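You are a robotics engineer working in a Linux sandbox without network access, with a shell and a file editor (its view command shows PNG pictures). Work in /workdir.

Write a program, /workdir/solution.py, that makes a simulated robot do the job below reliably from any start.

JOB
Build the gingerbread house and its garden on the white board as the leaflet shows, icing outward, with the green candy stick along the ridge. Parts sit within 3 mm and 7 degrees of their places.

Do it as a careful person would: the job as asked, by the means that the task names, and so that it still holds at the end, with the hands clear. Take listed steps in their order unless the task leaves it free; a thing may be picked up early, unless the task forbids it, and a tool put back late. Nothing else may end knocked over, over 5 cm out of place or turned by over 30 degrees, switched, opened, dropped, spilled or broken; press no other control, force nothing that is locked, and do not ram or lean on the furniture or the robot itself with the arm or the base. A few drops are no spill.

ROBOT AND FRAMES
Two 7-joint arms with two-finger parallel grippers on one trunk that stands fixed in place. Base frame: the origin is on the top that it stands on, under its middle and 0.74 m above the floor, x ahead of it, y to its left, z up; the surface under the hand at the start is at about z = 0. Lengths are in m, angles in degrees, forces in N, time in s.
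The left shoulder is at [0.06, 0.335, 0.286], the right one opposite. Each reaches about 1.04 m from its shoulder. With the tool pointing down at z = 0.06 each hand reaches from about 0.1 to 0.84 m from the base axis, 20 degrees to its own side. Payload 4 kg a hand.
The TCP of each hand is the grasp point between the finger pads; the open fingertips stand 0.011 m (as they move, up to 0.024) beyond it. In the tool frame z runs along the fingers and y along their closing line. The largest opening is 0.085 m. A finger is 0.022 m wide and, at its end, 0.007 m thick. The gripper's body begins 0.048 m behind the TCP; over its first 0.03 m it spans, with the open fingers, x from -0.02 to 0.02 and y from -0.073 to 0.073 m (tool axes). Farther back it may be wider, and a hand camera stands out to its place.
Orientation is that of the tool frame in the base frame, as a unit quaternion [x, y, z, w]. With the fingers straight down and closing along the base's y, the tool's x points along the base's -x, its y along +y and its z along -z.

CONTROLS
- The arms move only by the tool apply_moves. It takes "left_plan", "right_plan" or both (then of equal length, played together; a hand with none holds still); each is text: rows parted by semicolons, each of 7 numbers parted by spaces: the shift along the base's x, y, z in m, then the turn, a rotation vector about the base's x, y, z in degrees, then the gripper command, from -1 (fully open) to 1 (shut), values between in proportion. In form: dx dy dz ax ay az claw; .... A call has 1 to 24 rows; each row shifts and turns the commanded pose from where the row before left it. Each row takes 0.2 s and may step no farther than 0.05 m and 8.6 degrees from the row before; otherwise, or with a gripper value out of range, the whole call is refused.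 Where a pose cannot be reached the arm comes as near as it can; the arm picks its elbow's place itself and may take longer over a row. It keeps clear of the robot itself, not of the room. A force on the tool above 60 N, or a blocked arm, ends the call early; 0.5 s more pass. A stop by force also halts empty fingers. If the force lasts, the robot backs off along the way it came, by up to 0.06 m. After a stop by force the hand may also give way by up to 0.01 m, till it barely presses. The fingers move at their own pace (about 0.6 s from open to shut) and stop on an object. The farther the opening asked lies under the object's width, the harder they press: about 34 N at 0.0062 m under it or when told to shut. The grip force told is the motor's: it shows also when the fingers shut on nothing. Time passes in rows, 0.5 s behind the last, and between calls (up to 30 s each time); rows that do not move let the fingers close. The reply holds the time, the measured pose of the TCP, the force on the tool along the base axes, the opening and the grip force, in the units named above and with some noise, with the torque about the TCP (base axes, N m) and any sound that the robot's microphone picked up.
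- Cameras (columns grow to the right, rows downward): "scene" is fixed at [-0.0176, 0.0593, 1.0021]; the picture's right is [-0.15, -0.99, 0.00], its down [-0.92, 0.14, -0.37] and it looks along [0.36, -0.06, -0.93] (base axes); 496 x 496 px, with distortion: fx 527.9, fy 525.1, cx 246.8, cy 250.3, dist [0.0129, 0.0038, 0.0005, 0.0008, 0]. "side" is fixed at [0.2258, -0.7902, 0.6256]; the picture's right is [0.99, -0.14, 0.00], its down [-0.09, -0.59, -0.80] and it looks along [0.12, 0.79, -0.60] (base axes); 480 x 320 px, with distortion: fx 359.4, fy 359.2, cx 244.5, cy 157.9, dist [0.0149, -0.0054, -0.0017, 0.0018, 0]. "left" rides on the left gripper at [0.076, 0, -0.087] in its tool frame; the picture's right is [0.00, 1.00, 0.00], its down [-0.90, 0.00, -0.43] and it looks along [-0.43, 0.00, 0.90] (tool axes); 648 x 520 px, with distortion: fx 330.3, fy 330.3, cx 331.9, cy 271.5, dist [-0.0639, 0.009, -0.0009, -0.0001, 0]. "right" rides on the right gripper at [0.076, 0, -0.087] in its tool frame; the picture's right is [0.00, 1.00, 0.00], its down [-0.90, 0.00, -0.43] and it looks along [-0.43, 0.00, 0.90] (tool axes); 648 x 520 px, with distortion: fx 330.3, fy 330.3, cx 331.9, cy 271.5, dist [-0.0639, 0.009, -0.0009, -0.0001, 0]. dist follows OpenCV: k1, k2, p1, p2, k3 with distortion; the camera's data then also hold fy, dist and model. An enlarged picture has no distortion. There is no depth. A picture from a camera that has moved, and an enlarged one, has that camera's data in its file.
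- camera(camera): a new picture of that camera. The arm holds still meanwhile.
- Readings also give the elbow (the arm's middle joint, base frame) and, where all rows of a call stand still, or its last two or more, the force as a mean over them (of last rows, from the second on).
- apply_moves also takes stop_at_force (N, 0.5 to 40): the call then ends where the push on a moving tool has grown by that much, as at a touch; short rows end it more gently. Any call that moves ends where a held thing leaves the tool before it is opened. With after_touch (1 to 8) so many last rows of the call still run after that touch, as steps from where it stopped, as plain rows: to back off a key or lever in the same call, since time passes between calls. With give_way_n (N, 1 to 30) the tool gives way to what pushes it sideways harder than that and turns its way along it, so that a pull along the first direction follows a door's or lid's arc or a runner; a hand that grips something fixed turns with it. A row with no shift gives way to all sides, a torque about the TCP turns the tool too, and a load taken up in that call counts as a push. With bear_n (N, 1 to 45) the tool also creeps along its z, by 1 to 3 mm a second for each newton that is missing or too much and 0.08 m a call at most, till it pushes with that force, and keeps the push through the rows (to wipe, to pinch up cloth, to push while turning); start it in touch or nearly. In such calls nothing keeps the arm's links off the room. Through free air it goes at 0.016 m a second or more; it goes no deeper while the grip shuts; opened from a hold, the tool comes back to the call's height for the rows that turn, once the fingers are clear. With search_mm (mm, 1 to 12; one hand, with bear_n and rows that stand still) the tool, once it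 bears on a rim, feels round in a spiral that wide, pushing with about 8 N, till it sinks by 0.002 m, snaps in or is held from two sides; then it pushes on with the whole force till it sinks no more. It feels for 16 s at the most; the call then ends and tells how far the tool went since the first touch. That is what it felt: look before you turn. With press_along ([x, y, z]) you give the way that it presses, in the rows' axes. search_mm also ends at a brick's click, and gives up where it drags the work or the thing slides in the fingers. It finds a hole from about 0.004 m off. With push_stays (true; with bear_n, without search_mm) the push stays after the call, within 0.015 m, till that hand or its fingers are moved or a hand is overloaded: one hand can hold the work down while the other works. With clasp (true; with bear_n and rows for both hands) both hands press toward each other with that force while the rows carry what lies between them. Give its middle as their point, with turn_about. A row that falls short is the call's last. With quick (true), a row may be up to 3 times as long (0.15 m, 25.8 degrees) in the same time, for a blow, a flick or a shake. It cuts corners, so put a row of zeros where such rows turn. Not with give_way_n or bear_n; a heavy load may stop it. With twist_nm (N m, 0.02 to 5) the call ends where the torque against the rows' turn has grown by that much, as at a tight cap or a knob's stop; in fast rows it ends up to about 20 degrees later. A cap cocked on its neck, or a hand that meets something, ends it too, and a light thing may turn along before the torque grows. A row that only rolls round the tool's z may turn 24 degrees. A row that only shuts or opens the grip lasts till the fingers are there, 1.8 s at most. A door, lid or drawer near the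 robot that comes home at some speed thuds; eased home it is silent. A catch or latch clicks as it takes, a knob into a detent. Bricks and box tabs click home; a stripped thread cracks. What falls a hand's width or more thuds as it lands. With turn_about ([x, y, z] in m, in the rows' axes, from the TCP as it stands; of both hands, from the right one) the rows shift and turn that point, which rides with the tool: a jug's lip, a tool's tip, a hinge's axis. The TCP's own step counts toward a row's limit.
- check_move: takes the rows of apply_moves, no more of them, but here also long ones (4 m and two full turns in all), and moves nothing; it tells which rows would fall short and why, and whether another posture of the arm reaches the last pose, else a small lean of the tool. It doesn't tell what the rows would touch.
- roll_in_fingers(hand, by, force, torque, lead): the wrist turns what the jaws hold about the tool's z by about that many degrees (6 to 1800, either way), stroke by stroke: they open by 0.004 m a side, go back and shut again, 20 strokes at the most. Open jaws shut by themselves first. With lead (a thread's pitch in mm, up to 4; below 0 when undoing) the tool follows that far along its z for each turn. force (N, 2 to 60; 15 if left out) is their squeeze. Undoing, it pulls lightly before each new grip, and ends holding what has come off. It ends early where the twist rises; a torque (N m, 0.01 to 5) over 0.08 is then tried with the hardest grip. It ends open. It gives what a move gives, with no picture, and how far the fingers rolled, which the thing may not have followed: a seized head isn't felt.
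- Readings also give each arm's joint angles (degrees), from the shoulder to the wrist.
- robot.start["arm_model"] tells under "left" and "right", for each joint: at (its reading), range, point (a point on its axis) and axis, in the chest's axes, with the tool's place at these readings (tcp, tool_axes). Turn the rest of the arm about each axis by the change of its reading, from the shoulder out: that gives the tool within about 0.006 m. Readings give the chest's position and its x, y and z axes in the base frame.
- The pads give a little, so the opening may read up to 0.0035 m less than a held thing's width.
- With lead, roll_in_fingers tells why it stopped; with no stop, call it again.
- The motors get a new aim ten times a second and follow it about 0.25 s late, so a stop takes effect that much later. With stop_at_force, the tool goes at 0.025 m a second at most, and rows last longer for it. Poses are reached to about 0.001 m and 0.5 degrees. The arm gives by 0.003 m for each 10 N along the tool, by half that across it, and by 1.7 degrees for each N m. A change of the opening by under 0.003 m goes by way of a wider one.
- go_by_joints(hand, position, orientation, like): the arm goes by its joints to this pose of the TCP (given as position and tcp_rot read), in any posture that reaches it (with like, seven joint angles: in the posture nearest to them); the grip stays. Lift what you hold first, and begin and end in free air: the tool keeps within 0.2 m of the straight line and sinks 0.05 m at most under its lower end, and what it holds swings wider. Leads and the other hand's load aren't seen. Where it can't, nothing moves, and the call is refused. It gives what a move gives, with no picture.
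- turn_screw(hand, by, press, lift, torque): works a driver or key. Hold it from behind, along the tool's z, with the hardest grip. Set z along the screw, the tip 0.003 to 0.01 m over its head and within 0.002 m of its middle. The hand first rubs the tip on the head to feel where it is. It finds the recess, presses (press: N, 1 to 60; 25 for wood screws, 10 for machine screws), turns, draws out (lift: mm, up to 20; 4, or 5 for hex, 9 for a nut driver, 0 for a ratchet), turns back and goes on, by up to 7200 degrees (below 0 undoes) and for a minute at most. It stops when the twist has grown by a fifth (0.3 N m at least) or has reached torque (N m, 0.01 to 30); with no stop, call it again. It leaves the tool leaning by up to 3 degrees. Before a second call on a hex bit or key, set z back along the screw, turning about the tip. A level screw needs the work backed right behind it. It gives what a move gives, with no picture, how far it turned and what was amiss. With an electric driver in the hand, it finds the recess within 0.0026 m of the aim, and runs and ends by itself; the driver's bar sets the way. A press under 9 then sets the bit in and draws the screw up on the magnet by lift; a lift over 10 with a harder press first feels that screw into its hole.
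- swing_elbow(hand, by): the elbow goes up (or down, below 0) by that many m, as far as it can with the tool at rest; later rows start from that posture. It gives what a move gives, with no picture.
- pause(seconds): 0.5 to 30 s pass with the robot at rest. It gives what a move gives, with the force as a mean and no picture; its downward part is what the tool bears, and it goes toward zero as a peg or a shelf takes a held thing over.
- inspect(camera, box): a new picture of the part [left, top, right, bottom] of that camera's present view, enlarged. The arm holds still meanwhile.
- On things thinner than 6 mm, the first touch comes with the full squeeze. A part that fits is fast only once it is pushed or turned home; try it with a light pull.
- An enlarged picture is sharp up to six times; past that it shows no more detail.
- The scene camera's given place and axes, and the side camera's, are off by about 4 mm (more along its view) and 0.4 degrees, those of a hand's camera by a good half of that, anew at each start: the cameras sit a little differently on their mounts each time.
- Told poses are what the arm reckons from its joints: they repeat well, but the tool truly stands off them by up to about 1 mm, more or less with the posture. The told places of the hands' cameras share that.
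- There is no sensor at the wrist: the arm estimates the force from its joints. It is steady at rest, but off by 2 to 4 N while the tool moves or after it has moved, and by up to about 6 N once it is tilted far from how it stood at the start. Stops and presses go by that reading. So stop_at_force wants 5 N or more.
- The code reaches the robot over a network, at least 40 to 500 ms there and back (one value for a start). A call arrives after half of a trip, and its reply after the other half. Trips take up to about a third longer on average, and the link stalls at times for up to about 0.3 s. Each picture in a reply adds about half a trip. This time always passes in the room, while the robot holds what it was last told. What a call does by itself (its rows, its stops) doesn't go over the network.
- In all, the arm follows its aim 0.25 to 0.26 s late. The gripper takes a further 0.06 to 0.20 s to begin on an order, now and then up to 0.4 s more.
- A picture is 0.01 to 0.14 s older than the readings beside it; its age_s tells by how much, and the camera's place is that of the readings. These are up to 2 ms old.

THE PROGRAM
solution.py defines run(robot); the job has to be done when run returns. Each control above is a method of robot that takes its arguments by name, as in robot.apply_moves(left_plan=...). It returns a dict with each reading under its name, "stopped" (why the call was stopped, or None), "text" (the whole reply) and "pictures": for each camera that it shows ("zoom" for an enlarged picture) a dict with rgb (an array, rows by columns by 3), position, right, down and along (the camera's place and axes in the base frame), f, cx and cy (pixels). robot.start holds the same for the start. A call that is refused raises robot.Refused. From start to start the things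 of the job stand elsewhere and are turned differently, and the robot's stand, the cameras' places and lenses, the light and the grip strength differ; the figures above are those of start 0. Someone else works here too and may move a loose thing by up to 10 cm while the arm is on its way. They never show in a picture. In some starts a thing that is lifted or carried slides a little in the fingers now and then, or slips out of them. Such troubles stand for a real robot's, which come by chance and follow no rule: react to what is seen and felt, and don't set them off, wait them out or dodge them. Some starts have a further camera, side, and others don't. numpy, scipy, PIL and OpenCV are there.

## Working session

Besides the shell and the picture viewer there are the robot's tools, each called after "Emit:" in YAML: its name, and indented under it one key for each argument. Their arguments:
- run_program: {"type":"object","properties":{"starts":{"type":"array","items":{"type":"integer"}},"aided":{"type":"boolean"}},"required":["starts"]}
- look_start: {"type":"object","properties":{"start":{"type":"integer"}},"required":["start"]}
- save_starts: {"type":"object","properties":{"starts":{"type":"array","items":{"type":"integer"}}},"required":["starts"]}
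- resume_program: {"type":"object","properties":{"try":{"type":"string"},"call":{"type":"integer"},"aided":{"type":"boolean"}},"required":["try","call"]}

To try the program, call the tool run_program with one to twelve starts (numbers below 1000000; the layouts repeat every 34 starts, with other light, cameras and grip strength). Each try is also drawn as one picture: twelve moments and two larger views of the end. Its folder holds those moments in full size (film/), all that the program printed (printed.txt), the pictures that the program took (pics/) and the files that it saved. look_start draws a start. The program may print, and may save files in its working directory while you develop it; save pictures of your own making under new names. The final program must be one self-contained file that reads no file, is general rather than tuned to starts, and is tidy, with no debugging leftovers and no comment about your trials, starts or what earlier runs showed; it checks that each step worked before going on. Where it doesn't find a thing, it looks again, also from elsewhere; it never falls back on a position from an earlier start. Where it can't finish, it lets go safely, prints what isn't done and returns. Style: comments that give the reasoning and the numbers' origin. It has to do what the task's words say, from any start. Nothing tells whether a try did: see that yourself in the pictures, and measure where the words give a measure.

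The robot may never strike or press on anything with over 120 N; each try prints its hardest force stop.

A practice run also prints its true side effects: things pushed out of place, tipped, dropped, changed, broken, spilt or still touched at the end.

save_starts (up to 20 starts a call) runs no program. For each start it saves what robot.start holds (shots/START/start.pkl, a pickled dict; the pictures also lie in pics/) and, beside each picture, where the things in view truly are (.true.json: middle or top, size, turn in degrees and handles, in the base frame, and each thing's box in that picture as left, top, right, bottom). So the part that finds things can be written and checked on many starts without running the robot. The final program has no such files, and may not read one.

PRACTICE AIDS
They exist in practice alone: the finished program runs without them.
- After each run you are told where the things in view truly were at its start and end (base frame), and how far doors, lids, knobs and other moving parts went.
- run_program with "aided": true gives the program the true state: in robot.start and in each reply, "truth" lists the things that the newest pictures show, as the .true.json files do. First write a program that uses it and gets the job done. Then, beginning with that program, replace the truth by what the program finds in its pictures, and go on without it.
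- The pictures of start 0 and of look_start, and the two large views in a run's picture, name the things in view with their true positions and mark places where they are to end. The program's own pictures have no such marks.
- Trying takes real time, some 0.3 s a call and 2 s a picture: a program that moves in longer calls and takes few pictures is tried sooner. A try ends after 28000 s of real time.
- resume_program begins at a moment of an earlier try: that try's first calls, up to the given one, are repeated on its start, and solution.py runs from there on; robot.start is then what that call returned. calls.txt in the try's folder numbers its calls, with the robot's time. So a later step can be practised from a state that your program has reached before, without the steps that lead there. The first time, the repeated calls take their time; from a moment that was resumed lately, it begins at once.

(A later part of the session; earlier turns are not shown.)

```bash
cd /workdir && cat src/h_plan.py
```

```text
# ---------------------------------------------------------------- planning

HANDS_APART = 12
BACK = 60  # the fingers come in, and leave, straight along their own axis over this distance


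class Arm:
    """What is known of one arm: its model, its last readings and what it holds."""

    def __init__(self, name, start):
        chest = pose(np.array(start["chest axes"]).T, 1000 * np.array(start["chest position"]))
        self.name, self.chain, self.load = name, Chain(start["arm_model"][name], chest), None
        self.mount_error, self.bias, self.pictures = np.eye(4), np.zeros(3), 0
        self.claw, self.held_width, self.held_grip = -1.0, 0.0, 0.0
        self.read(start)
        self.trail = [self.q]  # the postures by which it came; they lead back out of a tight corner
        x, y, z = self.chain.shoulder
        self.column = [span((x, y, 0), (x, y, z), 50), span((x, y, z), (x, y, z), 68)]
        # Parked, the hand hangs on the far side of its shoulder, above everything on the table.
        out = flat(x, y, 100 * np.sign(y)) @ shift(280, 0, 450)
        postures, _ = self.chain.postures(np.array([out @ turn(z=a) @ DOWN for a in range(0, 360, 10)]), (0,))
        self.parked = postures[np.abs(postures[:, [0, 2, 4, 6]]).sum(1).argmin()]

    def read(self, reply):
        def value(key):
            return np.array(reply[f"{self.name}_{key}"], float)
        self.T = pose(Rotation.from_quat(value("tcp_rot")).as_matrix(), 1000 * value("position") + self.bias)
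        self.q, self.width, self.force = value("joint angles"), 1000 * float(value("gripper_width")), value("ft_force")
        self.grip = float(value("grasp_force"))

    def follow(self, camera):
        """The told TCP and the told camera can disagree by 2 mm. All is measured by the camera, so that counts."""
        tool, self.pictures = camera @ inv(HAND_CAMERA), self.pictures + 1
        self.bias += (tool - self.T)[:3, 3] / min(self.pictures, 4)
        self.T = tool

    def body(self, q, width, load=None):
        """The solids of the gripper, its load and the two long links, and their poses in each posture."""
        T, points, axes = self.chain.forward(q)
        hand = gripper_boxes(width) + (load.boxes(load.local) if load else [])
        links = [span((0, -20, -self.chain.upper + 170), (0, 20, 0), 60), span((0, -12, 0), (0, 12, self.chain.fore), 55)]
        solids = Solids(hand + links)
        elbows = np.tile(np.eye(4), (len(T), 2, 1, 1))
        along = unit(np.diff(points[:, [1, 3, 5]], axis=1))
        hinge = np.broadcast_to(axes[:, 3:4], along.shape)
        elbows[..., :3, :] = np.stack([np.cross(hinge, along), hinge, along, np.broadcast_to(points[:, 3:4], along.shape)], 3)
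        return solids, np.concatenate([T[:, None] @ solids.T[:-2], elbows @ solids.T[-2:]], 1)

    def boxes(self, q, margin=20):
        """The arm as the other one has to see it; the robot itself keeps some 20 mm between the two."""
        solids, frames = self.body(q, self.width, self.load)
        return list(zip(frames[0], solids.half, solids.radius + margin))

    def spheres(self):
        """Balls along the arm, to tell where it hides the table from a camera."""
        points = self.chain.forward(self.q)[1][0]
        joints = [points[1] * (1, 1, 0), points[1], points[3], points[5], apply(self.T, vec(0, 0, -40))]
        return [(centre, 62) for a, b in zip(joints, joints[1:]) for centre in np.linspace(a, b, 14)]

    def gaps(self, q, fixed, width, load=None):
        solids, frames = self.body(q, width, load)
        return solids.gaps(frames, fixed)

    def easiest(self, tools, count):
        """Up to count postures for each of the tool poses, with the number of the pose that each reaches."""
        q, index = self.chain.postures(tools)
        order = np.lexsort((self.strain(q), index))
        order = order[np.arange(len(order)) - np.searchsorted(index[order], index[order]) < count]
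        q, fine = self.chain.refine(q[order], tools[index[order]])
        fine &= self.chain.slack(q) > 5
        return q[fine], index[order][fine]

    def strain(self, q):
        """A cost for postures near a joint's limit, with the wrist straight or behind the post, or the elbow low."""
        _, points, _ = self.chain.forward(q)
        hinge = unit(np.cross(points[:, 3] - points[:, 1], points[:, 5] - points[:, 1]))
        twisted = (np.abs(q[:, [0, 2, 4]]).max(1) - 110).clip(0) / 30 + (60 - points[:, 5, 0]).clip(0) / 100
        return ((20 - self.chain.slack(q)).clip(0) ** 2 / 100 + (25 - np.abs(q[:, 5])).clip(0) / 12
                + hinge[:, 2] ** 2 + twisted)


def travel(a, b):
    """A cost for going from posture a to posture b."""
    return (np.abs(a - b) * (1, 1, 1, 1, 1, 1, 0.5)).max(-1) / 250


class Stop:
    """One arm at one pose T of a part, with its postures before and after. There it takes the part,
    offers it to the other arm, or leaves it at a seat: in the pose place on the seat's base, by this release."""

    def __init__(self, task, arm, grasp, T, cost, before, after, seat=None):
        self.task, self.arm, self.grasp, self.T, self.seat = task, arm, grasp, T, seat
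        self.place = self.release = None
        self.cost, self.before, self.after = cost, before, after


def joined(picks, plans):
    """Puts each pick before the best of the plans that begin with the same arm and grasp.

    A plan is a cost and a list of stops. The result is sorted, the cheapest first.
    """
    groups, found = {}, []
    for cost, stops in plans:
        groups.setdefault((stops[0].arm, stops[0].grasp), []).append((cost, stops[0].before, stops))
    groups = {key: [np.array(column) for column in list(zip(*group))[:2]] + [group] for key, group in groups.items()}
    for pick in picks:
        if (pick.arm, pick.grasp) in groups:
            costs, befores, group = groups[pick.arm, pick.grasp]
            costs = costs + travel(pick.after, befores) + pick.cost + pick.grasp.cost + travel(pick.arm.q, pick.before)
            found.append((costs.min(), [pick] + group[costs.argmin()][2]))
    return sorted(found, key=lambda plan: plan[0])


class Room:
    """The two arms, the things on the table and the parts of the kit."""

    def __init__(self, start):
        self.arms = [Arm(name, start) for name in HANDS]
        self.things, self.parts = {}, []
        # What the hands' cameras see of the robot behind the things.
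        self.backdrop = Shape().tube([(-15, 0), (-110, 680)], 25, "room").block((-70, -27, 0), (73, 27, 105), "room")
        for arm in self.arms:
            self.backdrop.tube([(0, 0), (0, 330)], 48, "room", shift(*arm.chain.shoulder[:2]))
        self.backdrop.finish()
        # Until the things on the table are found, they could be anywhere; the leaflet is the highest.
        self.unknown = [span((-200, -900, 0), (1100, 900, 270))]
        self.setbacks = []  # tool poses at which an arm has failed; they are liked less from then on
        self.dead_ends = []  # stops to which no free way was found, while one plan is being looked for

    def other(self, arm):
        return self.arms[arm is self.arms[0]]

    def on(self, base):
        return [part for part in self.parts if part.base is base]

    def bases(self):
        return [thing for thing in self.things.values() if thing.kind != "leaflet"]

    def known(self):
        return list(self.things.values()) + [part for part in self.parts if not part.lost]

    def furniture(self, *without):
        things = [t for t in self.known() if t not in without and t.base not in self.arms]
        robot = POST + self.arms[0].column + self.arms[1].column
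        return [TABLE] + robot + self.unknown + [box for thing in things for box in thing.boxes()]

    def frame(self, seat):
        return self.things[seat.base].T if seat.base else np.eye(4)

    def way_out(self, seat):
        """The straight step that frees a part from this seat, or from wherever it lies."""
        return -(seat.depth + HOVER) * self.frame(seat)[:3, :3] @ seat.way if seat else vec(0, 0, HOVER + 5)

    def stops(self, task, part, poses, choices, seat):
        """All ways to take a part from these poses, or to leave it there, with one of these grasps."""
        fixed, found = Solids(self.furniture(part)), []
        outs = [shift(*d) for d in np.linspace(0, self.way_out(seat), 4)]
        backs = [shift(z=-d) for d in (0, 6, 15, 30, BACK)]
        pairs = list(itertools.product(choices, poses))
        tools = np.array([T @ grasp.T for grasp, T in pairs])
        gaps = np.empty(len(pairs))
        for width in {grasp.width for grasp in choices}:
            these = np.flatnonzero([grasp.width == width for grasp, _ in pairs])
            opening = pairs[these[0]][0].opening(task == "take")
            # The open fingers end where the shut ones will, and come back as they shut.
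            sweeps = ((width, outs @ tools[these, None]), (opening, tools[these, None] @ backs))
            each = [(Solids(gripper_boxes(w)), T.reshape(-1, 1, 4, 4)) for w, T in sweeps]
            gaps[these] = np.hstack([s.gaps(T @ s.T, fixed, 7.0).reshape(len(these), -1) for s, T in each]).min(1)
        free = np.flatnonzero(gaps > 0.5)
        for arm in self.arms if len(free) else ():
            q, index = arm.easiest(tools[free], 3)
            index = free[index]
            (out, fine_out), (back, fine_back) = (arm.chain.refine(q, T, 5) for T in
                                                  (outs[-1] @ tools[index], tools[index] @ backs[-1]))
            ends = (back, q, out)
            costs = np.max([arm.strain(e) for e in ends], 0) + (4 - gaps[index]).clip(0) ** 2 / 12 + (7 - gaps[index]) / 8
            fine = fine_out & fine_back & (np.min([arm.chain.slack(e) for e in ends], 0) > 5) & (costs < 5)
            # The gripper was tried above; here it is the links' turn, and the other arm's.
            others = Solids(self.other(arm).boxes(self.other(arm).parked))
            for e in ends:
                if fine.any():
                    solids, frames = arm.body(e[fine], 20)
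                    links = Solids(list(zip(solids.T, solids.half, solids.radius))[-2:])
                    fine[fine] = np.minimum(links.gaps(frames[:, -2:], fixed), solids.gaps(frames, others)) > 0
            for T in (T for who, T in self.setbacks if who is arm):
                costs += 2 * (np.abs((tools[index] - T)[:, :3] * (100, 100, 100, 1)).max((1, 2)) < 15)
            before, after = (back, out) if task == "take" else (out, back)
            found += [Stop(task, arm, *pairs[index[k]], costs[k], before[k], after[k], seat) for k in np.flatnonzero(fine)]
        return [stop for stop in found if self.promising(stop)]

    def promising(self, stop):
        """Whether the stop differs from all dead ends: by its arm, its place, or by 30 degrees in a joint."""
        return not any(stop.arm is end.arm and near(stop.T, end.T, 30, 180) and np.abs(stop.before - end.before).max() < 30
                       for end in self.dead_ends)

    def picks(self, part, T, choices, seat):
        poses = [T]
        if part.kind in ROUND:
            poses = spun(T, 12) if abs(T[2, 2]) > 0.7 else [level(T) @ turn(z=roll) for roll in (0, 20, -20)]
        return self.stops("take", part, poses, choices, seat)

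    def placings(self, part, seat, poses, choices):
        """Plans that consist of leaving the held part at the seat."""
        found = []
        for k, release in enumerate(seat.releases):
            over = self.frame(seat) @ release
            for stop in self.stops("leave", part, [over @ T for T in poses], choices, seat):
                stop.release, stop.place = release, inv(over) @ stop.T
                found.append((stop.cost + 1.5 * k, [stop]))
        return found

    def free_spots(self, part):
        """A spot of the table before each arm that is well clear of everything."""
        spots = np.array([shift(x, y, 0) for x, y, _ in grid(range(150, 520, 40), range(-520, 521, 40), [0])])
        room = Solids([span((0, 0, 0), (0, 0, 100))]).gaps(spots @ shift(z=50), Solids(self.furniture(part)[1:]), 150.0)
        return [spots[np.argmax(room - np.linalg.norm(spots[:, :2, 3] - (300, y), axis=1) / 4)] for y in (200, -200)]

    def spare_seats(self, part):
        """Where a part can wait to be taken anew: in a free opening or, if it is candy or has fallen, on the table."""
        seats = openings_for(part.kind)
        for spot in self.free_spots(part) if part.kind in LYING or part.astray else ():
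            poses = [T @ lying for T in spun(spot, 8) for lying in LYING.get(part.kind, FLAT)]
            seats.append(Seat("the table", part.kind, poses, 0, releases=[shift(z=2)], base=None))
        own = Solids(part.boxes(np.eye(4)))
        for seat in seats:
            others = Solids(self.furniture(part, self.things.get(seat.base))[1:])
            seat.poses = [T for T in seat.poses if own.gaps(self.frame(seat) @ T @ own.T, others)[0] > 8]
        return [seat for seat in seats if seat.poses]

    def openings_near(self, part, centre):
        """The seats, with their poses, in which the part would stand near this point."""
        seats = [seat for seats in STEPS for seat in seats if seat.kind == part.kind] + openings_for(part.kind)
        return [(seat, T) for seat in seats for T in seat.poses[:1 if part.kind in ROUND and seat.hole else None]
                if np.linalg.norm(apply(self.frame(seat) @ T, part.shape.middle) - centre) < 40]

    def regrasps(self, part, plans, choices):
        """Plans that leave the held part at a spare seat, from where one of the given plans takes it on."""
        found, needed = [], list({stops[0].grasp: None for _, stops in plans})
        for seat in self.spare_seats(part) if plans else ():
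            for T in seat.poses[:1] if part.kind in ROUND and seat.base else seat.poses:
                for rest, stops in joined(self.picks(part, self.frame(seat) @ T, needed, seat), plans)[:1]:
                    poses = seat.poses if part.kind in ROUND and seat.base else [T]
                    rest += 3 if seat.base == "board" else 1 if seat.base or part.kind in LYING else 4
                    found += [(cost + rest, first + stops) for cost, first in self.placings(part, seat, poses, choices)]
        return found

    def handovers(self, part, giver, grasp, plans):
        """Plans in which the other hand takes the part out of this one, in free air before the robot."""
        taker, found = self.other(giver), []
        plans = [plan for plan in plans if plan[1][0].arm is taker]
        best = {}
        for cost, stops in plans:
            best[stops[0].grasp] = min(best.get(stops[0].grasp, np.inf), cost + stops[0].grasp.cost)
        giving = Solids([(grasp.T @ T, half, radius) for T, half, radius in gripper_boxes(grasp.opening(False))])
        fixed = Solids(self.furniture(part))
        for second in sorted(best, key=best.get):
            taking = Solids(gripper_boxes(second.opening(True)))
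            ways = np.array([second.T @ shift(z=-d) for d in (0, 20, BACK)])
            if taking.gaps(ways[:, None] @ taking.T, giving).min() < HANDS_APART:
                continue
            # Each wrist is on its own arm's side; the pair can still turn about the line between the two.
            across = unit(second.T[:3, 2] - grasp.T[:3, 2]) * np.sign(giver.chain.shoulder[1])
            ahead = unit(np.cross(across, vec(0.3, 0.5, 0.8)))
            pair = inv(pose(np.c_[ahead, across, np.cross(ahead, across)], part.shape.middle))
            poses = np.array([flat(x, 0, yaw, 320) @ turn(y=pitch) @ pair
                              for x, yaw, pitch in grid((300, 400), (0, 30, -30), range(0, 360, 30))])
            (gives, i), (takes, j) = giver.easiest(poses @ grasp.T, 1), taker.easiest(poses @ second.T, 1)
            both, i, j = np.intersect1d(i, j, return_indices=True)
            gives, takes, poses = gives[i], takes[j], poses[both]
            backs, fine = taker.chain.refine(takes, poses @ ways[-1], 5)
            costs = giver.strain(gives) + np.maximum(taker.strain(takes), taker.strain(backs)) + 1
            for k in np.argsort(costs)[:6]:
                solids, frames = giver.body(gives[k], grasp.width)
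                obstacles = Solids(self.furniture(part) + list(zip(frames[0], solids.half, solids.radius)))
                if (fine[k] and solids.gaps(frames, fixed)[0] > 25
                        and taker.gaps(np.array([takes[k], backs[k]]), obstacles, second.width).min() > HANDS_APART):
                    offer = Stop("offer", giver, grasp, poses[k], 0, gives[k], gives[k])
                    take = Stop("take", taker, second, poses[k], costs[k], backs[k], takes[k])
                    found += [(cost, [offer] + stops) for cost, stops in joined([take], plans)]
                    break
            if len(found) == 3:
                break
        return found

    def plans(self, part, seat):
        """Ever longer plans that bring the part to the seat, as lists with the cheapest first."""
        choices = GRASPS[part.kind]
        if part.base in self.arms:
            arm, held = part.base, Grasp(inv(part.local), part.base.held_width, 0)
            starts, first = [Stop("hold", arm, held, part.T, 0, arm.q, arm.q)], [held]
        else:
            starts = self.picks(part, part.T, choices + RESCUES.get(part.kind, []) * part.astray, part.seat)
            first = list({stop.grasp: None for stop in starts})
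        if not starts:
            return
        yield joined(starts, self.placings(part, seat, seat.poses, first))
        ends = self.placings(part, seat, seat.poses, choices)
        yield joined(starts, self.regrasps(part, ends, first))
        ends += self.regrasps(part, ends, choices)
        best = {(s.arm, s.grasp): None for s in sorted(starts, key=lambda s: s.cost + s.grasp.cost)}
        handovers = filter(None, (self.handovers(part, arm, grasp, ends) for arm, grasp in best))
        yield joined(starts, sum(itertools.islice(handovers, 6), []))
        yield joined(starts, self.regrasps(part, ends, first))

    def passable(self, part, stops):
        """Whether there are free ways from each stop to the next. If not, the stop that is to blame is noted."""
        def free(start, stop, boxes):
            try:
                if stop.task == "take":
                    self.route(stop.arm, start, stop.before, stop.grasp.opening(True), None, boxes + part.boxes(stop.T))
                elif stop.task != "hold":
                    self.route(stop.arm, start, stop.before, stop.grasp.width, Thing(part.kind, inv(stop.grasp.T)), boxes)
                return True
            except Failed:
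                return False

        for last, stop in zip([None] + stops, stops):
            arm, other = stop.arm, self.other(stop.arm)
            boxes = self.furniture(part) + other.boxes(last.after if last and last.task == "offer" else other.parked)
            goes_on = last and last.arm is arm
            if not free(last.after if goes_on else arm.parked if last else arm.q, stop, boxes):
                self.dead_ends.append(last if goes_on and free(arm.parked, stop, boxes) else stop)
                return False
        return True

    def choose(self, parts, seat):
        """The best plan for filling the seat with one of these parts: its cost, the part and the stops.

        A longer plan is only looked for while the shorter ones are awkward. Plans that ran into a dead end
        may have displaced others, so the search is then made once more without those.
        """
        self.dead_ends = []
        for _ in range(2):
            options, searches = [], [(part, self.plans(part, seat)) for part in parts]
            for limit in (4, 7, 10, np.inf):
                options += [(cost, part, stops) for part, search in searches for cost, stops in next(search, [])]
                options.sort(key=lambda option: option[0])
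                while options and options[0][0] < limit and len(self.dead_ends) < 40:
                    cost, part, stops = options.pop(0)
                    if all(map(self.promising, stops)) and self.passable(part, stops):
                        return cost, part, stops
            if not self.dead_ends:
                break
        raise NoWay("no arm can take it to its place")

    def order(self, seats):
        """The seats of one step, each with the parts to choose from.

        Of two like parts, the first one can be in the way of the second, so all four ways are tried.
        """
        pairs = [(seat, [part for part in self.parts if part.kind == seat.kind]) for seat in seats]
        if len(pairs[0][1]) != 2 or any(part.done or part.lost for part in pairs[0][1]) or len(seats) < 2:
            return pairs
        options = []
        for two_seats, parts in itertools.product(*(itertools.permutations(two) for two in (seats[:2], pairs[0][1]))):
            before = parts[0].local, parts[0].base
            try:
                cost = self.choose(parts[:1], two_seats[0])[0]
                parts[0].local, parts[0].base = two_seats[0].poses[0], self.things["board"]
                options.append((cost + self.choose(parts[1:], two_seats[1])[0], two_seats, parts))
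            except Failed:
                pass
            parts[0].local, parts[0].base = before
        if options:
            _, two_seats, parts = min(options, key=lambda option: option[0])
            pairs[:2] = (two_seats[0], parts[:1]), (two_seats[1], parts)
        return pairs

    def route(self, arm, start, goal, width, load, boxes):
        """Postures to pass, in straight lines of the joints, on a way from start to goal between the boxes."""
        fixed, ends = Solids(boxes), np.array([start, goal])
        tools = arm.chain.forward(ends)[0]
        end_gaps = arm.gaps(ends, fixed, width, load)

        def free(a, b):
            q = np.linspace(a, b, int(np.abs(a - b).max() / 1.5) + 3)
            # 20 mm of room on the way; less close to an end that has less itself.
            distances = np.linalg.norm(arm.chain.forward(q)[0][:, None, :3, 3] - tools[:, :3, 3], axis=2)
            needed = np.minimum((end_gaps - 1 + 0.1 * distances).min(1), 20)
            return (arm.gaps(q, fixed, width, load) >= needed).all()

        lifts = [shift(z=z) @ shift(*(-back * T[:3, 2])) @ T for T in tools
                 for z, back in ((50, 0), (110, 0), (180, 0), (0, 60), (80, 60))]
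        q, good = arm.chain.refine(np.repeat(ends, 5, 0), np.array(lifts), 8)
        nodes, random = np.vstack([ends, q[good & (arm.chain.slack(q) > 3)]]), np.random.default_rng(0)
        blocked, passed = set(), set()
        for spread in (0, 20, 40, 60, 90):
            if spread:
                more = ends[0] + random.random((60, 1)) * (ends[1] - ends[0]) + random.normal(0, spread, (60, 7)) * 0.6
                more = more[(arm.chain.slack(more) > 5) & (arm.chain.forward(more)[0][:, 2, 3] < 550)]
                nodes = np.vstack([nodes, more[arm.gaps(more, fixed, width, load) > 20]]) if len(more) else nodes
            if spread == 40:
                nodes = np.vstack([nodes, arm.parked, arm.trail[-15:]])
            lengths = np.abs(nodes[:, None] - nodes).max(2) + np.linalg.norm(nodes[:, None] - nodes, axis=2) + 10
            for edge in blocked:
                lengths[edge] = lengths[edge[::-1]] = 0
            for _ in range(150):
                before = dijkstra(lengths, indices=1, return_predecessors=True)[1]
                if before[0] < 0:
                    break
                path = [0]
                while path[-1] != 1:
                    path.append(before[path[-1]])
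                for edge in zip(path, path[1:]):
                    if edge not in passed and not free(*nodes[list(edge)]):
                        blocked.add(edge)
                        lengths[edge] = lengths[edge[::-1]] = 0
                        break
                    passed.add(edge)
                else:
                    return nodes[path]
        raise NoWay(f"no free way for the {arm.name} arm")

    def viewpoints(self, arm, points, distance, tilts, liking=None, without=()):
        """Postures from which the hand's camera sees the points past its fingers, with their costs, the best first.

        liking rates the directions of sight from 0 to 1.
        """
        target, other = points.mean(0), self.other(arm)
        back = shift(*-(HAND_CAMERA[:3, 3] + distance * unit(vec(-0.25, 0, 1))))
        tools = np.array([flat(*target[:2], yaw, target[2]) @ turn(y=tilt) @ DOWN @ back
                          for yaw in range(0, 360, 20) for tilt in tilts])
        eyes, posture = (tools @ HAND_CAMERA)[:, :3, 3], other.q if other.load else other.parked
        # The lines of sight end a little short, so that a thing doesn't hide its own points.
        starts, ends = np.repeat(eyes, len(points), 0), np.tile(points, (len(eyes), 1))
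        solids = Solids(self.furniture(*without) + other.boxes(posture, 0))
        hidden = solids.crossed(starts, ends + (300 if self.unknown else 12) * unit(starts - ends))
        merits = (1 - hidden.reshape(len(eyes), -1).mean(1)) * (liking(unit(target - eyes)) if liking else 1)
        q, index = arm.easiest(tools, 2)
        if not len(q):
            return []
        fine = arm.gaps(q, Solids(self.furniture() + other.boxes(posture)), 60, arm.load) > 25
        costs = arm.strain(q) + travel(arm.q, q) + 6 * (1 - merits[index])
        return [(costs[k], q[k]) for k in np.argsort(costs) if fine[k]]

    def showings(self, arm, camera):
        """Postures in which a fixed camera sees the arm's load and the back of one finger, the best first."""
        eye, tools, other = camera.T[:3, 3], [], self.other(arm)
        for point in grid((250, 350, 450), range(-200, 301, 100), (330, 420)):
            x, y, z = unit(eye - point)
            yaw, rise = np.degrees((np.arctan2(y, x), np.arcsin(z)))
            tools += [flat(*point[:2], yaw + swing - 90, point[2]) @ turn(x=rise - 28) @ turn(y=lean) @ DOWN @ turn(z=flip)
                      for swing, lean, flip in grid((0, 25, -25), (0, 25, -25), (0, 180))]
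        points = np.vstack([apply(arm.load.local, arm.load.shape.corners[::9]), (0, 0, finger_tip(arm.width))])
        tools = np.array([T for T in tools if camera.inside(camera.project(apply(T, points)), 20).all()])
        q, index = arm.easiest(tools, 1)
        fine = arm.gaps(q, Solids(self.furniture() + other.boxes(other.parked)), arm.width, arm.load) > 25
        q, index = q[fine], index[fine]
        solids, frames = arm.body(q, arm.width)
        costs, things = arm.strain(q) + travel(arm.q, q), Solids(self.furniture()[1:])
        for k, T in enumerate(tools[index]):
            # Nothing should hide the load, and the plain table should be behind it.
            body, shown = Solids([box for box in zip(frames[k], solids.half, solids.radius) if box[2] > 1]), apply(T, points)
            costs[k] += 8 * body.crossed(np.tile(eye, (len(points), 1)), shown).mean()
            costs[k] += 3 * things.crossed(shown, camera.on_level(camera.project(shown), 0)).mean()
        return q[np.argsort(costs)]


def level(T):
    """The same lying round part, rolled about its axis so that its x points upward."""
    y = unit(np.cross(T[:3, 2], (0, 0, 1)))
    return pose(np.c_[np.cross(y, T[:3, 2]), y, T[:3, 2]], T[:3, 3])
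```

```bash
cd /workdir && grep -v "refit\| held\|line \[" runs/039_start356/out.txt | awk '$1>=125 && $1<=470' | cut -c1-230
```

```text
 133   257 f48  at [-0.3 -0.  -0.2  0.1 -0.   0.5]
 134   259 f48  grip 32.0 30.4 31.2 2.6
 137   264 f48 FORCED DROP door [273. -24.  53.]
 141   268 f49 !! door: it slipped out of the fingers
 147   278 f49 over board 0.95 0.96 [5. 1.]
 147   278 f49 over large rack 0.88 0.89 [5. 1.]
 147   278 f49 over small rack 0.91 0.91 [8. 0.]
 147   278 f49 over leaflet 1.0 0.22 [52.  1.]
 148   278 f49  strays [((0.6), array([267., -59.,  15.])), ((0.9), array([ 313., -118.,   15.])), ((0.9), array([ 228., -327.,   15.])), ((5.3), array([ 380., -347.,   15.])), ((3.0), array([ 332., -361.,   15.])), (2.5, array([2
 156   305 f51  tries door []
 156   305 f87  tries door [0.99 0.95 0.99 0.95 0.99 0.96 0.79 0.63 0.62 0.79 0.66 0.79 0.77 0.68 0.69 0.78 0.68 0.8 ]
 156   305 f87  made out door 0.99 [270. -39.  23.] [-0.09  1.   -0.03]
 156   305 f87 plan door 18.1 [('leave', 'left', 'the table'), ('take', 'left', 'the table'), ('leave', 'left', 'a slot of the small rack'), ('take', 'right', 'a slot of the small rack'), ('leave', 'right', 'door')] 32 [ 0. -1. -0
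 162   340 f90  at [-0.2 -0.4  0.3  0.1  0.3  0. ]
 163   341 f90  grip 31.2 30.2 31.2 3.0
 168   348 f91   fingers [  0.92 159.74]
 168   348 f96  measured [ 0.2  0.1  0.4  1.8  1.2 -0.9]
 168   348 f96 plan door 12.9 [('leave', 'left', 'the table'), ('take', 'left', 'the table'), ('leave', 'left', 'a slot of the small rack'), ('take', 'right', 'a slot of the small rack'), ('leave', 'right', 'door')] 31.2 [ 0.03 -1
 171   363 f97  slide 1.0 144 [ 0.   0.3  0.3  0.9 -0.1  0.1]
 176   369 f98  slide 1.0 139 [-0.1  0.1  1.7  0.2 -0.3 -0.1]
 178   370 f98  in -1.3 [-0.5  0.2  1.2  0.2  0.2  0.1]
 178   370 f99  slide 1.0 139 [-0.1 -0.   1.6 -0.1 -0.2 -0.2]
 180   372 f100  slide 1.0 139 [-0.1 -0.   1.6 -0.1 -0.3 -0.2]
 185   377 f101  slide 1.0 141 [-0.1  0.   1.7  0.1 -0.3 -0.1]
 187   379 f101  in -1.9 [-0.3 -0.3  1.9  0.1  0.1 -0.3]
 187   379 f102  slide 1.0 139 [-0.1 -0.   1.6 -0.  -0.3 -0.1]
 189   381 f103  slide 1.0 139 [-0.1 -0.1  1.6 -0.2 -0.3 -0.1]
 196   388 f104  slide 1.0 141 [-0.1  0.1  1.7  0.2 -0.2  0. ]
 198   389 f104  in -2.1 [-0.1  0.3  2.1 -0.  -0.1  0.1]
 198   389 f105  slide 1.0 139 [-0.1  0.   1.7  0.1 -0.3 -0.1]
 200   391 f106  slide 1.0 139 [-0.1 -0.   1.6 -0.1 -0.3 -0.1]
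 205   396 f107  slide 1.0 141 [-0.1  0.   1.7  0.1 -0.2 -0.1]
 207   397 f107  in -0.1 [ 0.   1.1  0.1 -0.1 -0.1  0.2]
 207   397 f108  slide 0.99 139 [-0.1 -0.   1.6 -0.1 -0.2 -0.1]
 209   399 f109  slide 1.0 139 [-0.1 -0.   1.7 -0.1 -0.3 -0.1]
 216   406 f110  slide 1.0 141 [-0.1  0.1  1.7  0.2 -0.2 -0. ]
 218   407 f110  in -2.5 [-1.2  0.2  2.5 -0.   0.5  0.3]
 218   407 f111  slide 0.97 141 [-0.1  0.1  1.7  0.2 -0.2 -0.1]
 220   409 f111 !! door: it didn't go in
 226   418 f111 over board 0.96 0.96 [4. 1.]
 226   418 f111 over large rack 0.87 0.88 [5. 1.]
 226   418 f111 over small rack 0.91 0.9 [8. 0.]
 226   418 f111 over leaflet 1.0 0.23 [56.  1.]
 226   418 f111 plan door 12.9 [('leave', 'left', 'the table'), ('take', 'left', 'the table'), ('leave', 'left', 'a slot of the small rack'), ('take', 'right', 'a slot of the small rack'), ('leave', 'right', 'door')] 31.2 [ 0.03 -
 230   442 f112  slide 1.0 141 [-0.  -0.   1.7 -0.1 -0.4 -0.1]
 235   447 f113  slide 1.0 139 [-0.1  0.   1.7  0.1 -0.3 -0. ]
 237   449 f113  in -1.1 [-0.6  0.6  1.2  0.2  0.1 -0.3]
 237   449 f114  slide 1.0 139 [-0.1 -0.   1.6 -0.1 -0.3 -0. ]
 239   451 f115  slide 0.99 142 [-0.  -0.   1.7 -0.  -0.3 -0.1]
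 246   457 f116  slide 1.0 139 [-0.1 -0.   1.7 -0.  -0.3 -0. ]
 248   459 f116  in -2.7 [-0.2 -0.2  2.7 -0.  -0.1 -0.2]
 248   459 f117  slide 0.99 139 [-0.1 -0.   1.7 -0.  -0.2 -0. ]
 250   460 f118  slide 1.0 142 [-0.  -0.   1.7 -0.  -0.4 -0. ]
 257   468 f119  slide 1.0 139 [-0.1 -0.   1.7 -0.1 -0.3  0. ]
 259   469 f119  in -2.5 [0.3 0.6 2.5 0.2 0.1 0.2]
 259   469 f120  slide 1.0 139 [-0.1 -0.   1.7 -0.1 -0.3 -0. ]
 261   471 f121  slide 1.0 141 [-0.  -0.   1.7 -0.1 -0.4 -0.1]
 268   477 f122  slide 1.0 139 [-0.1 -0.   1.7 -0.1 -0.3 -0. ]
 270   479 f122  in -0.4 [ 0.7 -0.   0.4  0.3  0.2  0.2]
 270   479 f123  slide 1.0 139 [-0.1 -0.1  1.6 -0.2 -0.2  0. ]
 272   481 f124  slide 0.99 142 [-0.  -0.   1.7 -0.1 -0.4 -0. ]
 277   486 f125  slide 1.0 139 [-0.1 -0.1  1.7 -0.2 -0.3 -0. ]
 279   488 f125  in -2.7 [ 0.7 -0.2  2.7  0.  -0.1 -0.3]
 279   488 f126  slide 1.0 139 [-0.1 -0.1  1.7 -0.3 -0.2 -0. ]
 281   489 f126 !! door: it didn't go in
 287   500 f126 over board 0.97 0.97 [4. 1.]
 287   500 f126 over large rack 0.88 0.88 [5. 1.]
 287   500 f126 over small rack 0.91 0.9 [8. 0.]
 287   500 f126 over leaflet 1.0 0.22 [54.  1.]
 287   500 f126 plan door 13.0 [('leave', 'left', 'the table'), ('take', 'left', 'the table'), ('leave', 'left', 'a slot of the small rack'), ('take', 'right', 'a slot of the small rack'), ('leave', 'right', 'door')] 31.2 [ 0.03 -
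 290   518 f127 !! door: it slipped out of the fingers
 293   520 f127 over board 0.96 0.96 [4. 1.]
 293   520 f127 over large rack 0.88 0.87 [5. 1.]
 293   520 f127 over small rack 0.91 0.91 [8. 0.]
 293   520 f127 over leaflet 1.0 0.21 [51.  1.]
 294   520 f127  strays [((1.1), array([214., 499.,  15.])), (2.5, array([ 84., 646.,  30.]))]
 301   538 f129  tries door []
 301   538 f173  tries door [0.29 0.5  0.28 0.51 0.25 0.5  0.45 0.29 0.32 0.48 0.18 0.45 0.29 0.47 0.49 0.33 0.28 0.46 0.47 0.28 0.26 0.45]
 301   538 f233  tries door [0.2  0.14 0.23 0.17 0.27 0.12 0.14 0.13 0.2  0.13 0.28 0.31 0.31 0.24 0.26 0.2  0.17 0.17 0.26 0.22 0.22 0.17 0.23 0.19 0.15 0.16 0.19 0.19 0.12 0.17]
 301   538 f233  made out door 0.51 [205. 505.  11.] [-1.   -0.02 -0.06]
 309   577 f235  tries door []
 309   577 f283  tries door [0.41 0.31 0.28 0.36 0.4  0.3  0.3  0.33 0.27 0.37 0.34 0.3  0.41 0.32 0.25 0.4  0.27 0.38 0.36 0.32 0.27 0.43 0.1  0.2 ]
 309   577 f283  made out door 0.43 [ 90. 686.   6.] [-0.58 -0.59  0.56]
 314   595 f283  strays [((1.5), array([214., 499.,  15.])), ((2.8), array([ 41., 237.,  15.])), ((4.9), array([ 19., 158.,  15.])), ((3.8), array([ 19., 122.,  15.])), ((5.8), array([94., 83., 15.])), ((2.8), array([ 300., -118.,
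 321   613 f285  tries door []
 321   613 f333  tries door [0.35 0.55 0.26 0.34 0.41 0.22 0.   0.19 0.39 0.27 0.29 0.4  0.18 0.28 0.29 0.33 0.   0.   0.   0.   0.33 0.47 0.   0.48]
 321   613 f393  tries door [0.19 0.12 0.14 0.07 0.19 0.1  0.   0.24 0.63 0.16 0.   0.07 0.   0.22 0.35 0.48 0.14 0.13 0.14 0.26 0.14 0.13 0.46 0.47 0.21 0.   0.17 0.07 0.11 0.33]
 321   613 f393  made out door 0.63 [ 317. -154.   24.] [0.32 0.95 0.01]
 330   666 f395  tries door []
 330   666 f443  tries door [0.21 0.07 0.11 0.19 0.13 0.18 0.14 0.1  0.23 0.22 0.22 0.12 0.12 0.13 0.3  0.35 0.23 0.13 0.08 0.2  0.04 0.09 0.18 0.06]
 330   666 f443  made out door 0.35 [ 80. 301.  37.] [ 0.06 -0.46  0.89]
 338   702 f443  strays [((2.6), array([ 25., -42.,  15.])), ((2.5), array([  36., -275.,   15.]))]
 346   718 f445  tries door []
 346   718 f493  tries door [0.69 0.26 0.44 0.29 0.44 0.29 0.34 0.1  0.22 0.42 0.29 0.43 0.01 0.43 0.23 0.43 0.21 0.43 0.39 0.3  0.24 0.31 0.23 0.3 ]
 346   718 f553  tries door [0.36 0.14 0.12 0.31 0.57 0.39 0.31 0.44 0.4  0.42 0.72 0.47 0.38 0.21 0.19 0.3  0.32 0.33 0.36 0.29 0.24 0.26 0.29 0.26 0.31 0.33 0.28 0.26 0.3  0.43]
 346   718 f553  made out door 0.72 [  50. -326.   -6.] [-0.12  0.96  0.24]
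 357   768 f555  tries door []
 357   768 f603  tries door [0.43 0.15 0.76 0.24 0.61 0.44 0.64 0.42 0.76 0.45 0.45 0.17 0.31 0.16 0.31 0.31 0.45 0.44 0.31 0.42 0.65 0.48 0.17 0.37]
 357   768 f663  tries door [0.34 0.11 0.19 0.13 0.44 0.48 0.4  0.51 0.05 0.07 0.14 0.09 0.55 0.36 0.51 0.32 0.29 0.29 0.25 0.34 0.21 0.21 0.35 0.28 0.35 0.28 0.3  0.3  0.37 0.33]
 357   768 f663  made out door 0.76 [ 36. -29.  10.] [0.22 0.59 0.78]
 357   768 f663 !! door: no arm can take it to its place
 357   768 f663 plan tabbed tree half 1.3 [('leave', 'left', 'tabbed tree half')] 6.6 [ 0.5   0.   -0.87] [ 5.  0. 40.]
 364   811 f666  at [ 0.1 -0.  -0.1  0.  -0.2 -0.1]
 365   812 f666  grip 6.6 6.2 6.8 3.2
 374   826 f669  in 0.0 [-0.1  0.3 -0.  -0.2  0.  -0.4]
 377   829 f672  verify 1 [-0.2  0.  -0.  -0.  -0.   0. ]
 377   829 f672  verify 1 [-0.2  0.  -0.  -0.  -0.   0. ]
 377   829 f672 plan pointed tree half 2.6 [('leave', 'left', 'pointed tree half')] 6.6 [ 0.26  0.   -0.97] [-0.  0. 66.]
 383   842 f675  at [-0.2 -0.7  0.3 -0.2 -0.1 -0.2]
 384   843 f675  grip 6.6 6.2 6.8 4.3
 396   864 f677  in 0.1 [-0.1 -0.3 -0.1 -0.1 -0.5 -0.2]
 399   867 f680  verify 1 [ 0.2 -0.  -0.   0.  -0.2  0.3]
 399   867 f680  verify 1 [ 0.2 -0.  -0.   0.  -0.2  0.3]
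 399   867 f680 plan left roof 1.4 [('leave', 'left', 'left roof')] 6.6 [-0.41  0.   -0.91] [-4.  0. 67.]
 405   882 f683  at [-0.5  0.3 -0.3 -0.1  0.1 -0.3]
 406   883 f683  grip 6.6 6.2 6.8 5.0
 417   898 f685  in 0.4 [ 0.4  0.1 -0.7 -0.2  0.2 -0.1]
 417   898 f687   gap 0.5
 420   901 f689  verify 1 [-0.2  0.3  0.1  0.   0.1  0.1]
 420   901 f689  verify 1 [-0.2  0.3  0.1  0.   0.1  0.1]
 420   901 f689 plan right roof 3.7 [('leave', 'left', 'right roof')] 6.6 [ 0.  0. -1.] [ 0.  0. 67.]
 425   911 f690 !! right roof: the large rack isn't where it was
 431   926 f690 over board 0.91 0.92 [4. 0.]
 431   926 f690 over large rack 0.05 0.5 [151.  10.]
 431   926 f690 over small rack 0.95 0.95 [9. 0.]
 431   926 f690 over leaflet 1.0 0.26 [50.  1.]
 438   948 f692 plan right roof 3.4 [('leave', 'right', 'right roof')] 6.6 [ 0.  0. -1.] [ 0.  0. 67.]
 445   964 f693 !! right roof: the large rack isn't where it was
 450   971 f693 over board 0.91 0.91 [4. 0.]
 450   971 f693 over large rack 0.5 0.89 [46.  0.]
 450   971 f693 over small rack 0.95 0.95 [9. 0.]
 450   971 f693 over leaflet 1.0 0.2 [52.  1.]
 457   991 f695 plan right roof 3.4 [('leave', 'right', 'right roof')] 6.6 [ 0.  0. -1.] [ 0.  0. 67.]
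 464  1010 f698  at [ -1.6   0.  -21.1  -0.3   0.3  -0. ]
 465  1012 f698 !! right roof: the fingers didn't get there: stopped in row 11 (right hand): the force on the tool changed by as much as was asked; the commanded pose now lies on the row's line, as far along as the tool got
 470  1018 f698 over board 0.91 0.91 [4. 0.]
 470  1018 f698 over large rack 0.87 0.89 [2. 0.]
 470  1018 f698 over small rack 0.95 0.95 [9. 0.]
 470  1018 f698 over leaflet 1.0 0.24 [55.  1.]
```

View /workdir/runs/039_start356/film.png

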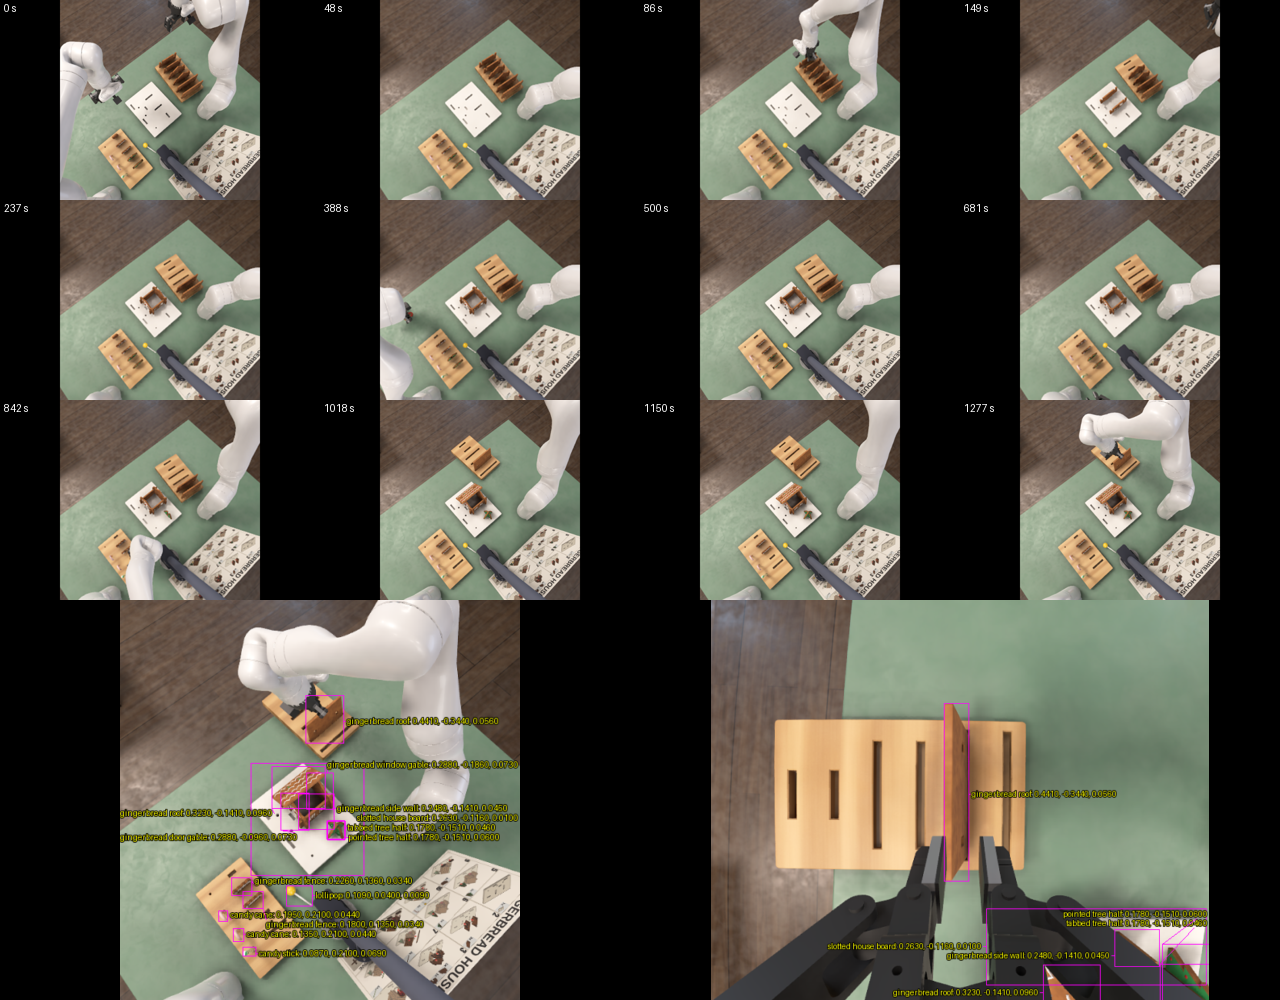

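```bash
cd /workdir && cat ov.py wl.py; awk '$1>=399 && $1<=440' runs/039_start356/out.txt | cut -c1-200; python wl.py 039 356 399 426 left; ls runs/039_start356/ runs/039_start356/film; ls runs/039_start356/pics | wc -l
```

```text
"""ov.py cols run:start:fit[:view] ... : model outline (as before the fit) over the picture, zoomed on the fitted thing"""
from dev import *
ims=[]; cols=int(sys.argv[1]); size=1400//cols
for a in sys.argv[2:]:
    p=list(map(int,a.split(':')))+[0]; H,views,loose,w,rest=lf(*p[:3]); view=views[p[3]]; part=loose[0][0]
    for t in H.room.parts+list(H.room.things.values()): t.scale=np.ones(3)
    fit=H.fit([view],[(t,t.local,(1e-3,)*6) for t in [part]+[H.room.things['board']]*(part.kind!='board')],(0.5,),bare=True); e=fit.edges[0]
    px=view.project(apply(part.T,part.shape.corners)); c=(px.max(0)+px.min(0))/2; R=np.ptp(px,axis=0).max()/2*1.25+25; k=size/(2*R)
    M=np.array([[k,0,-(c[0]-R)*k],[0,k,-(c[1]-R)*k]]); im=cv2.warpAffine(view.rgb[:,:,::-1].astype(np.uint8),M,(size,size),flags=cv2.INTER_CUBIC)
    for q,b in zip(e.pixels,e.body): cv2.circle(im,tuple(np.round((M[:,:2]@q+M[:,2])*16).astype(int)),18,(0,255,0) if b==0 else (255,255,0),-1,cv2.LINE_AA,4)
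    cv2.putText(im,a,(5,20),0,0.6,(255,255,0),2); ims.append(im)
ims+=[ims[0]*0]*(-len(ims)%cols)
cv2.imwrite('m.png',np.vstack([np.hstack(ims[k:k+cols]) for k in range(0,len(ims),cols)]))
import re,sys,glob
r,s,a,b=map(int,sys.argv[1:5]); h=sys.argv[5]
t=open(f'/workdir/runs/{r:03d}_start{s}/log.txt').read()
for m in re.finditer(r'^(\d+) (\w+) (.*)\n -> ((?:.*\n)*?)(?=^\d+ \w+ \{|\Z)',t,re.M):
    n=int(m.group(1))
    if a<=n<=b and m.group(2) not in('check_move','camera','inspect'):
        x=m.group(4)
        g=lambda k:(re.search(k+r': (.*)',x) or [0,''])[1]
        print(n,m.group(2)[:6],g('clock'),g(h+'_position'),g(h+'_gripper_width'),g(h+'_grasp_force'),[l[:70] for l in x.splitlines() if 'stop' in l or 'sound' in l or 'left the' in l])
 399   867 f679   refit board 1.0 506 [-0.1 -0.1 -0.3 -0.   0.1 -0. ]
 399   867 f680   refit pointed tree 1.0 103 [ 0.3 -0.  -0.   0.  -0.2  0.3]
 399   867 f680  verify 1 [ 0.2 -0.  -0.   0.  -0.2  0.3]
 399   867 f680  verify 1 [ 0.2 -0.  -0.   0.  -0.2  0.3]
 399   867 f680 plan left roof 1.4 [('leave', 'left', 'left roof')] 6.6 [-0.41  0.   -0.91] [-4.  0. 67.]
 403   877 f681   refit large rack 1.0 1232 [-0.  -0.3 -1.   0.1  0.1  0.1]
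 403   877 f682   refit large rack 1.0 1231 [-0.1  0.   0.2  0.1  0.  -0. ]
 403   877 f683   refit roof 0.96 268 [ 0.2  0.3 -0.3  0.3 -0.   0.1]
 405   882 f683  at [-0.5  0.3 -0.3 -0.1  0.1 -0.3]
 406   883 f683  grip 6.6 6.2 6.8 5.0
 410   890 f684   refit board 1.0 345 [-0.  -0.8 -0.2  0.1  0.1  0. ]
 410   890 f685  held 1.0 182 0.7 0.1 False
 415   896 f685   line [0 0 0] [-0.3  0.4 -0. ]
 417   898 f685  in 0.4 [ 0.4  0.1 -0.7 -0.2  0.2 -0.1]
 417   898 f686   refit board 1.0 167 [ 0.1 -0.1 -0.1  0.1 -0.1  0.2]
 417   898 f687   refit roof 1.0 137 [-0.2  0.2  0.5 -0.2  0.  -0.1]
 417   898 f687   gap 0.5
 420   901 f688   refit board 1.0 309 [ 0.   0.6  0.3  0.1  0.1 -0.1]
 420   901 f689   refit roof 1.0 174 [-0.3  0.3  0.1  0.   0.1  0.1]
 420   901 f689  verify 1 [-0.2  0.3  0.1  0.   0.1  0.1]
 420   901 f689  verify 1 [-0.2  0.3  0.1  0.   0.1  0.1]
 420   901 f689 plan right roof 3.7 [('leave', 'left', 'right roof')] 6.6 [ 0.  0. -1.] [ 0.  0. 67.]
 425   911 f690   refit large rack 0.11 1806 [12.1 -5.3 -0.  -0.1  0.   5.8]
 425   911 f690 !! right roof: the large rack isn't where it was
 431   926 f690 over board 0.91 0.92 [4. 0.]
 431   926 f690 over large rack 0.05 0.5 [151.  10.]
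 431   926 f690 over small rack 0.95 0.95 [9. 0.]
 431   926 f690 over leaflet 1.0 0.26 [50.  1.]
 435   943 f691   refit large rack 0.56 1478 [-0.   1.3  2.7 -0.1  0.  -0.6]
 438   948 f692   refit small rack 1.0 1020 [ 3.6  6.9 -4.9  0.   0.2 -0.4]
 438   948 f692 plan right roof 3.4 [('leave', 'right', 'right roof')] 6.6 [ 0.  0. -1.] [ 0.  0. 67.]
401 apply_ 875.8 [0.1955, -0.3129, 0.1579] 0.0129 0.1 []
402 apply_ 876.8 [0.1954, -0.313, 0.1579] 0.0175 0.0 []
404 apply_ 880.8 [0.1926, -0.3346, 0.1057] 0.0175 0.0 []
405 apply_ 881.8 [0.1932, -0.3374, 0.1008] 0.0175 0.1 []
406 apply_ 882.8 [0.1931, -0.3373, 0.1006] 0.0068 5.0 []
407 apply_ 884.8 [0.1932, -0.337, 0.1341] 0.0068 5.1 []
409 apply_ 890.0 [0.3142, -0.1354, 0.149] 0.0068 4.9 []
411 apply_ 892.1 [0.3049, -0.1368, 0.1402] 0.0068 4.7 []
412 apply_ 893.1 [0.3021, -0.1369, 0.1381] 0.0068 5.0 []
413 apply_ 894.1 [0.2999, -0.1356, 0.135] 0.0068 4.9 []
414 apply_ 894.9 [0.3007, -0.1369, 0.1375] 0.0068 5.4 []
415 apply_ 895.7 [0.2998, -0.1366, 0.1354] 0.0068 4.8 []
416 apply_ 897.5 [0.2908, -0.1366, 0.1277] 0.0068 4.5 []
418 apply_ 899.2 [0.2905, -0.1366, 0.1259] 0.0125 0.2 []
419 apply_ 901.0 [0.2512, -0.1121, 0.1651] 0.0125 0.1 []
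422 apply_ 907.8 [0.4231, -0.3676, 0.1019] 0.0125 0.0 []
423 apply_ 910.4 [0.2389, -0.3478, 0.1624] 0.0125 0.0 []
424 apply_ 911.4 [0.2392, -0.3479, 0.1628] 0.0175 0.1 []
runs/039_start356/:
calls.txt
film
film.png
fits
log.txt
out.txt
pics
printed.txt
solution.py
state

runs/039_start356/film:
00_0s.png
01_48s.png
02_86s.png
03_149s.png
04_237s.png
05_388s.png
06_500s.png
07_681s.png
08_842s.png
09_1018s.png
10_1150s.png
11_1277s.png
254
```

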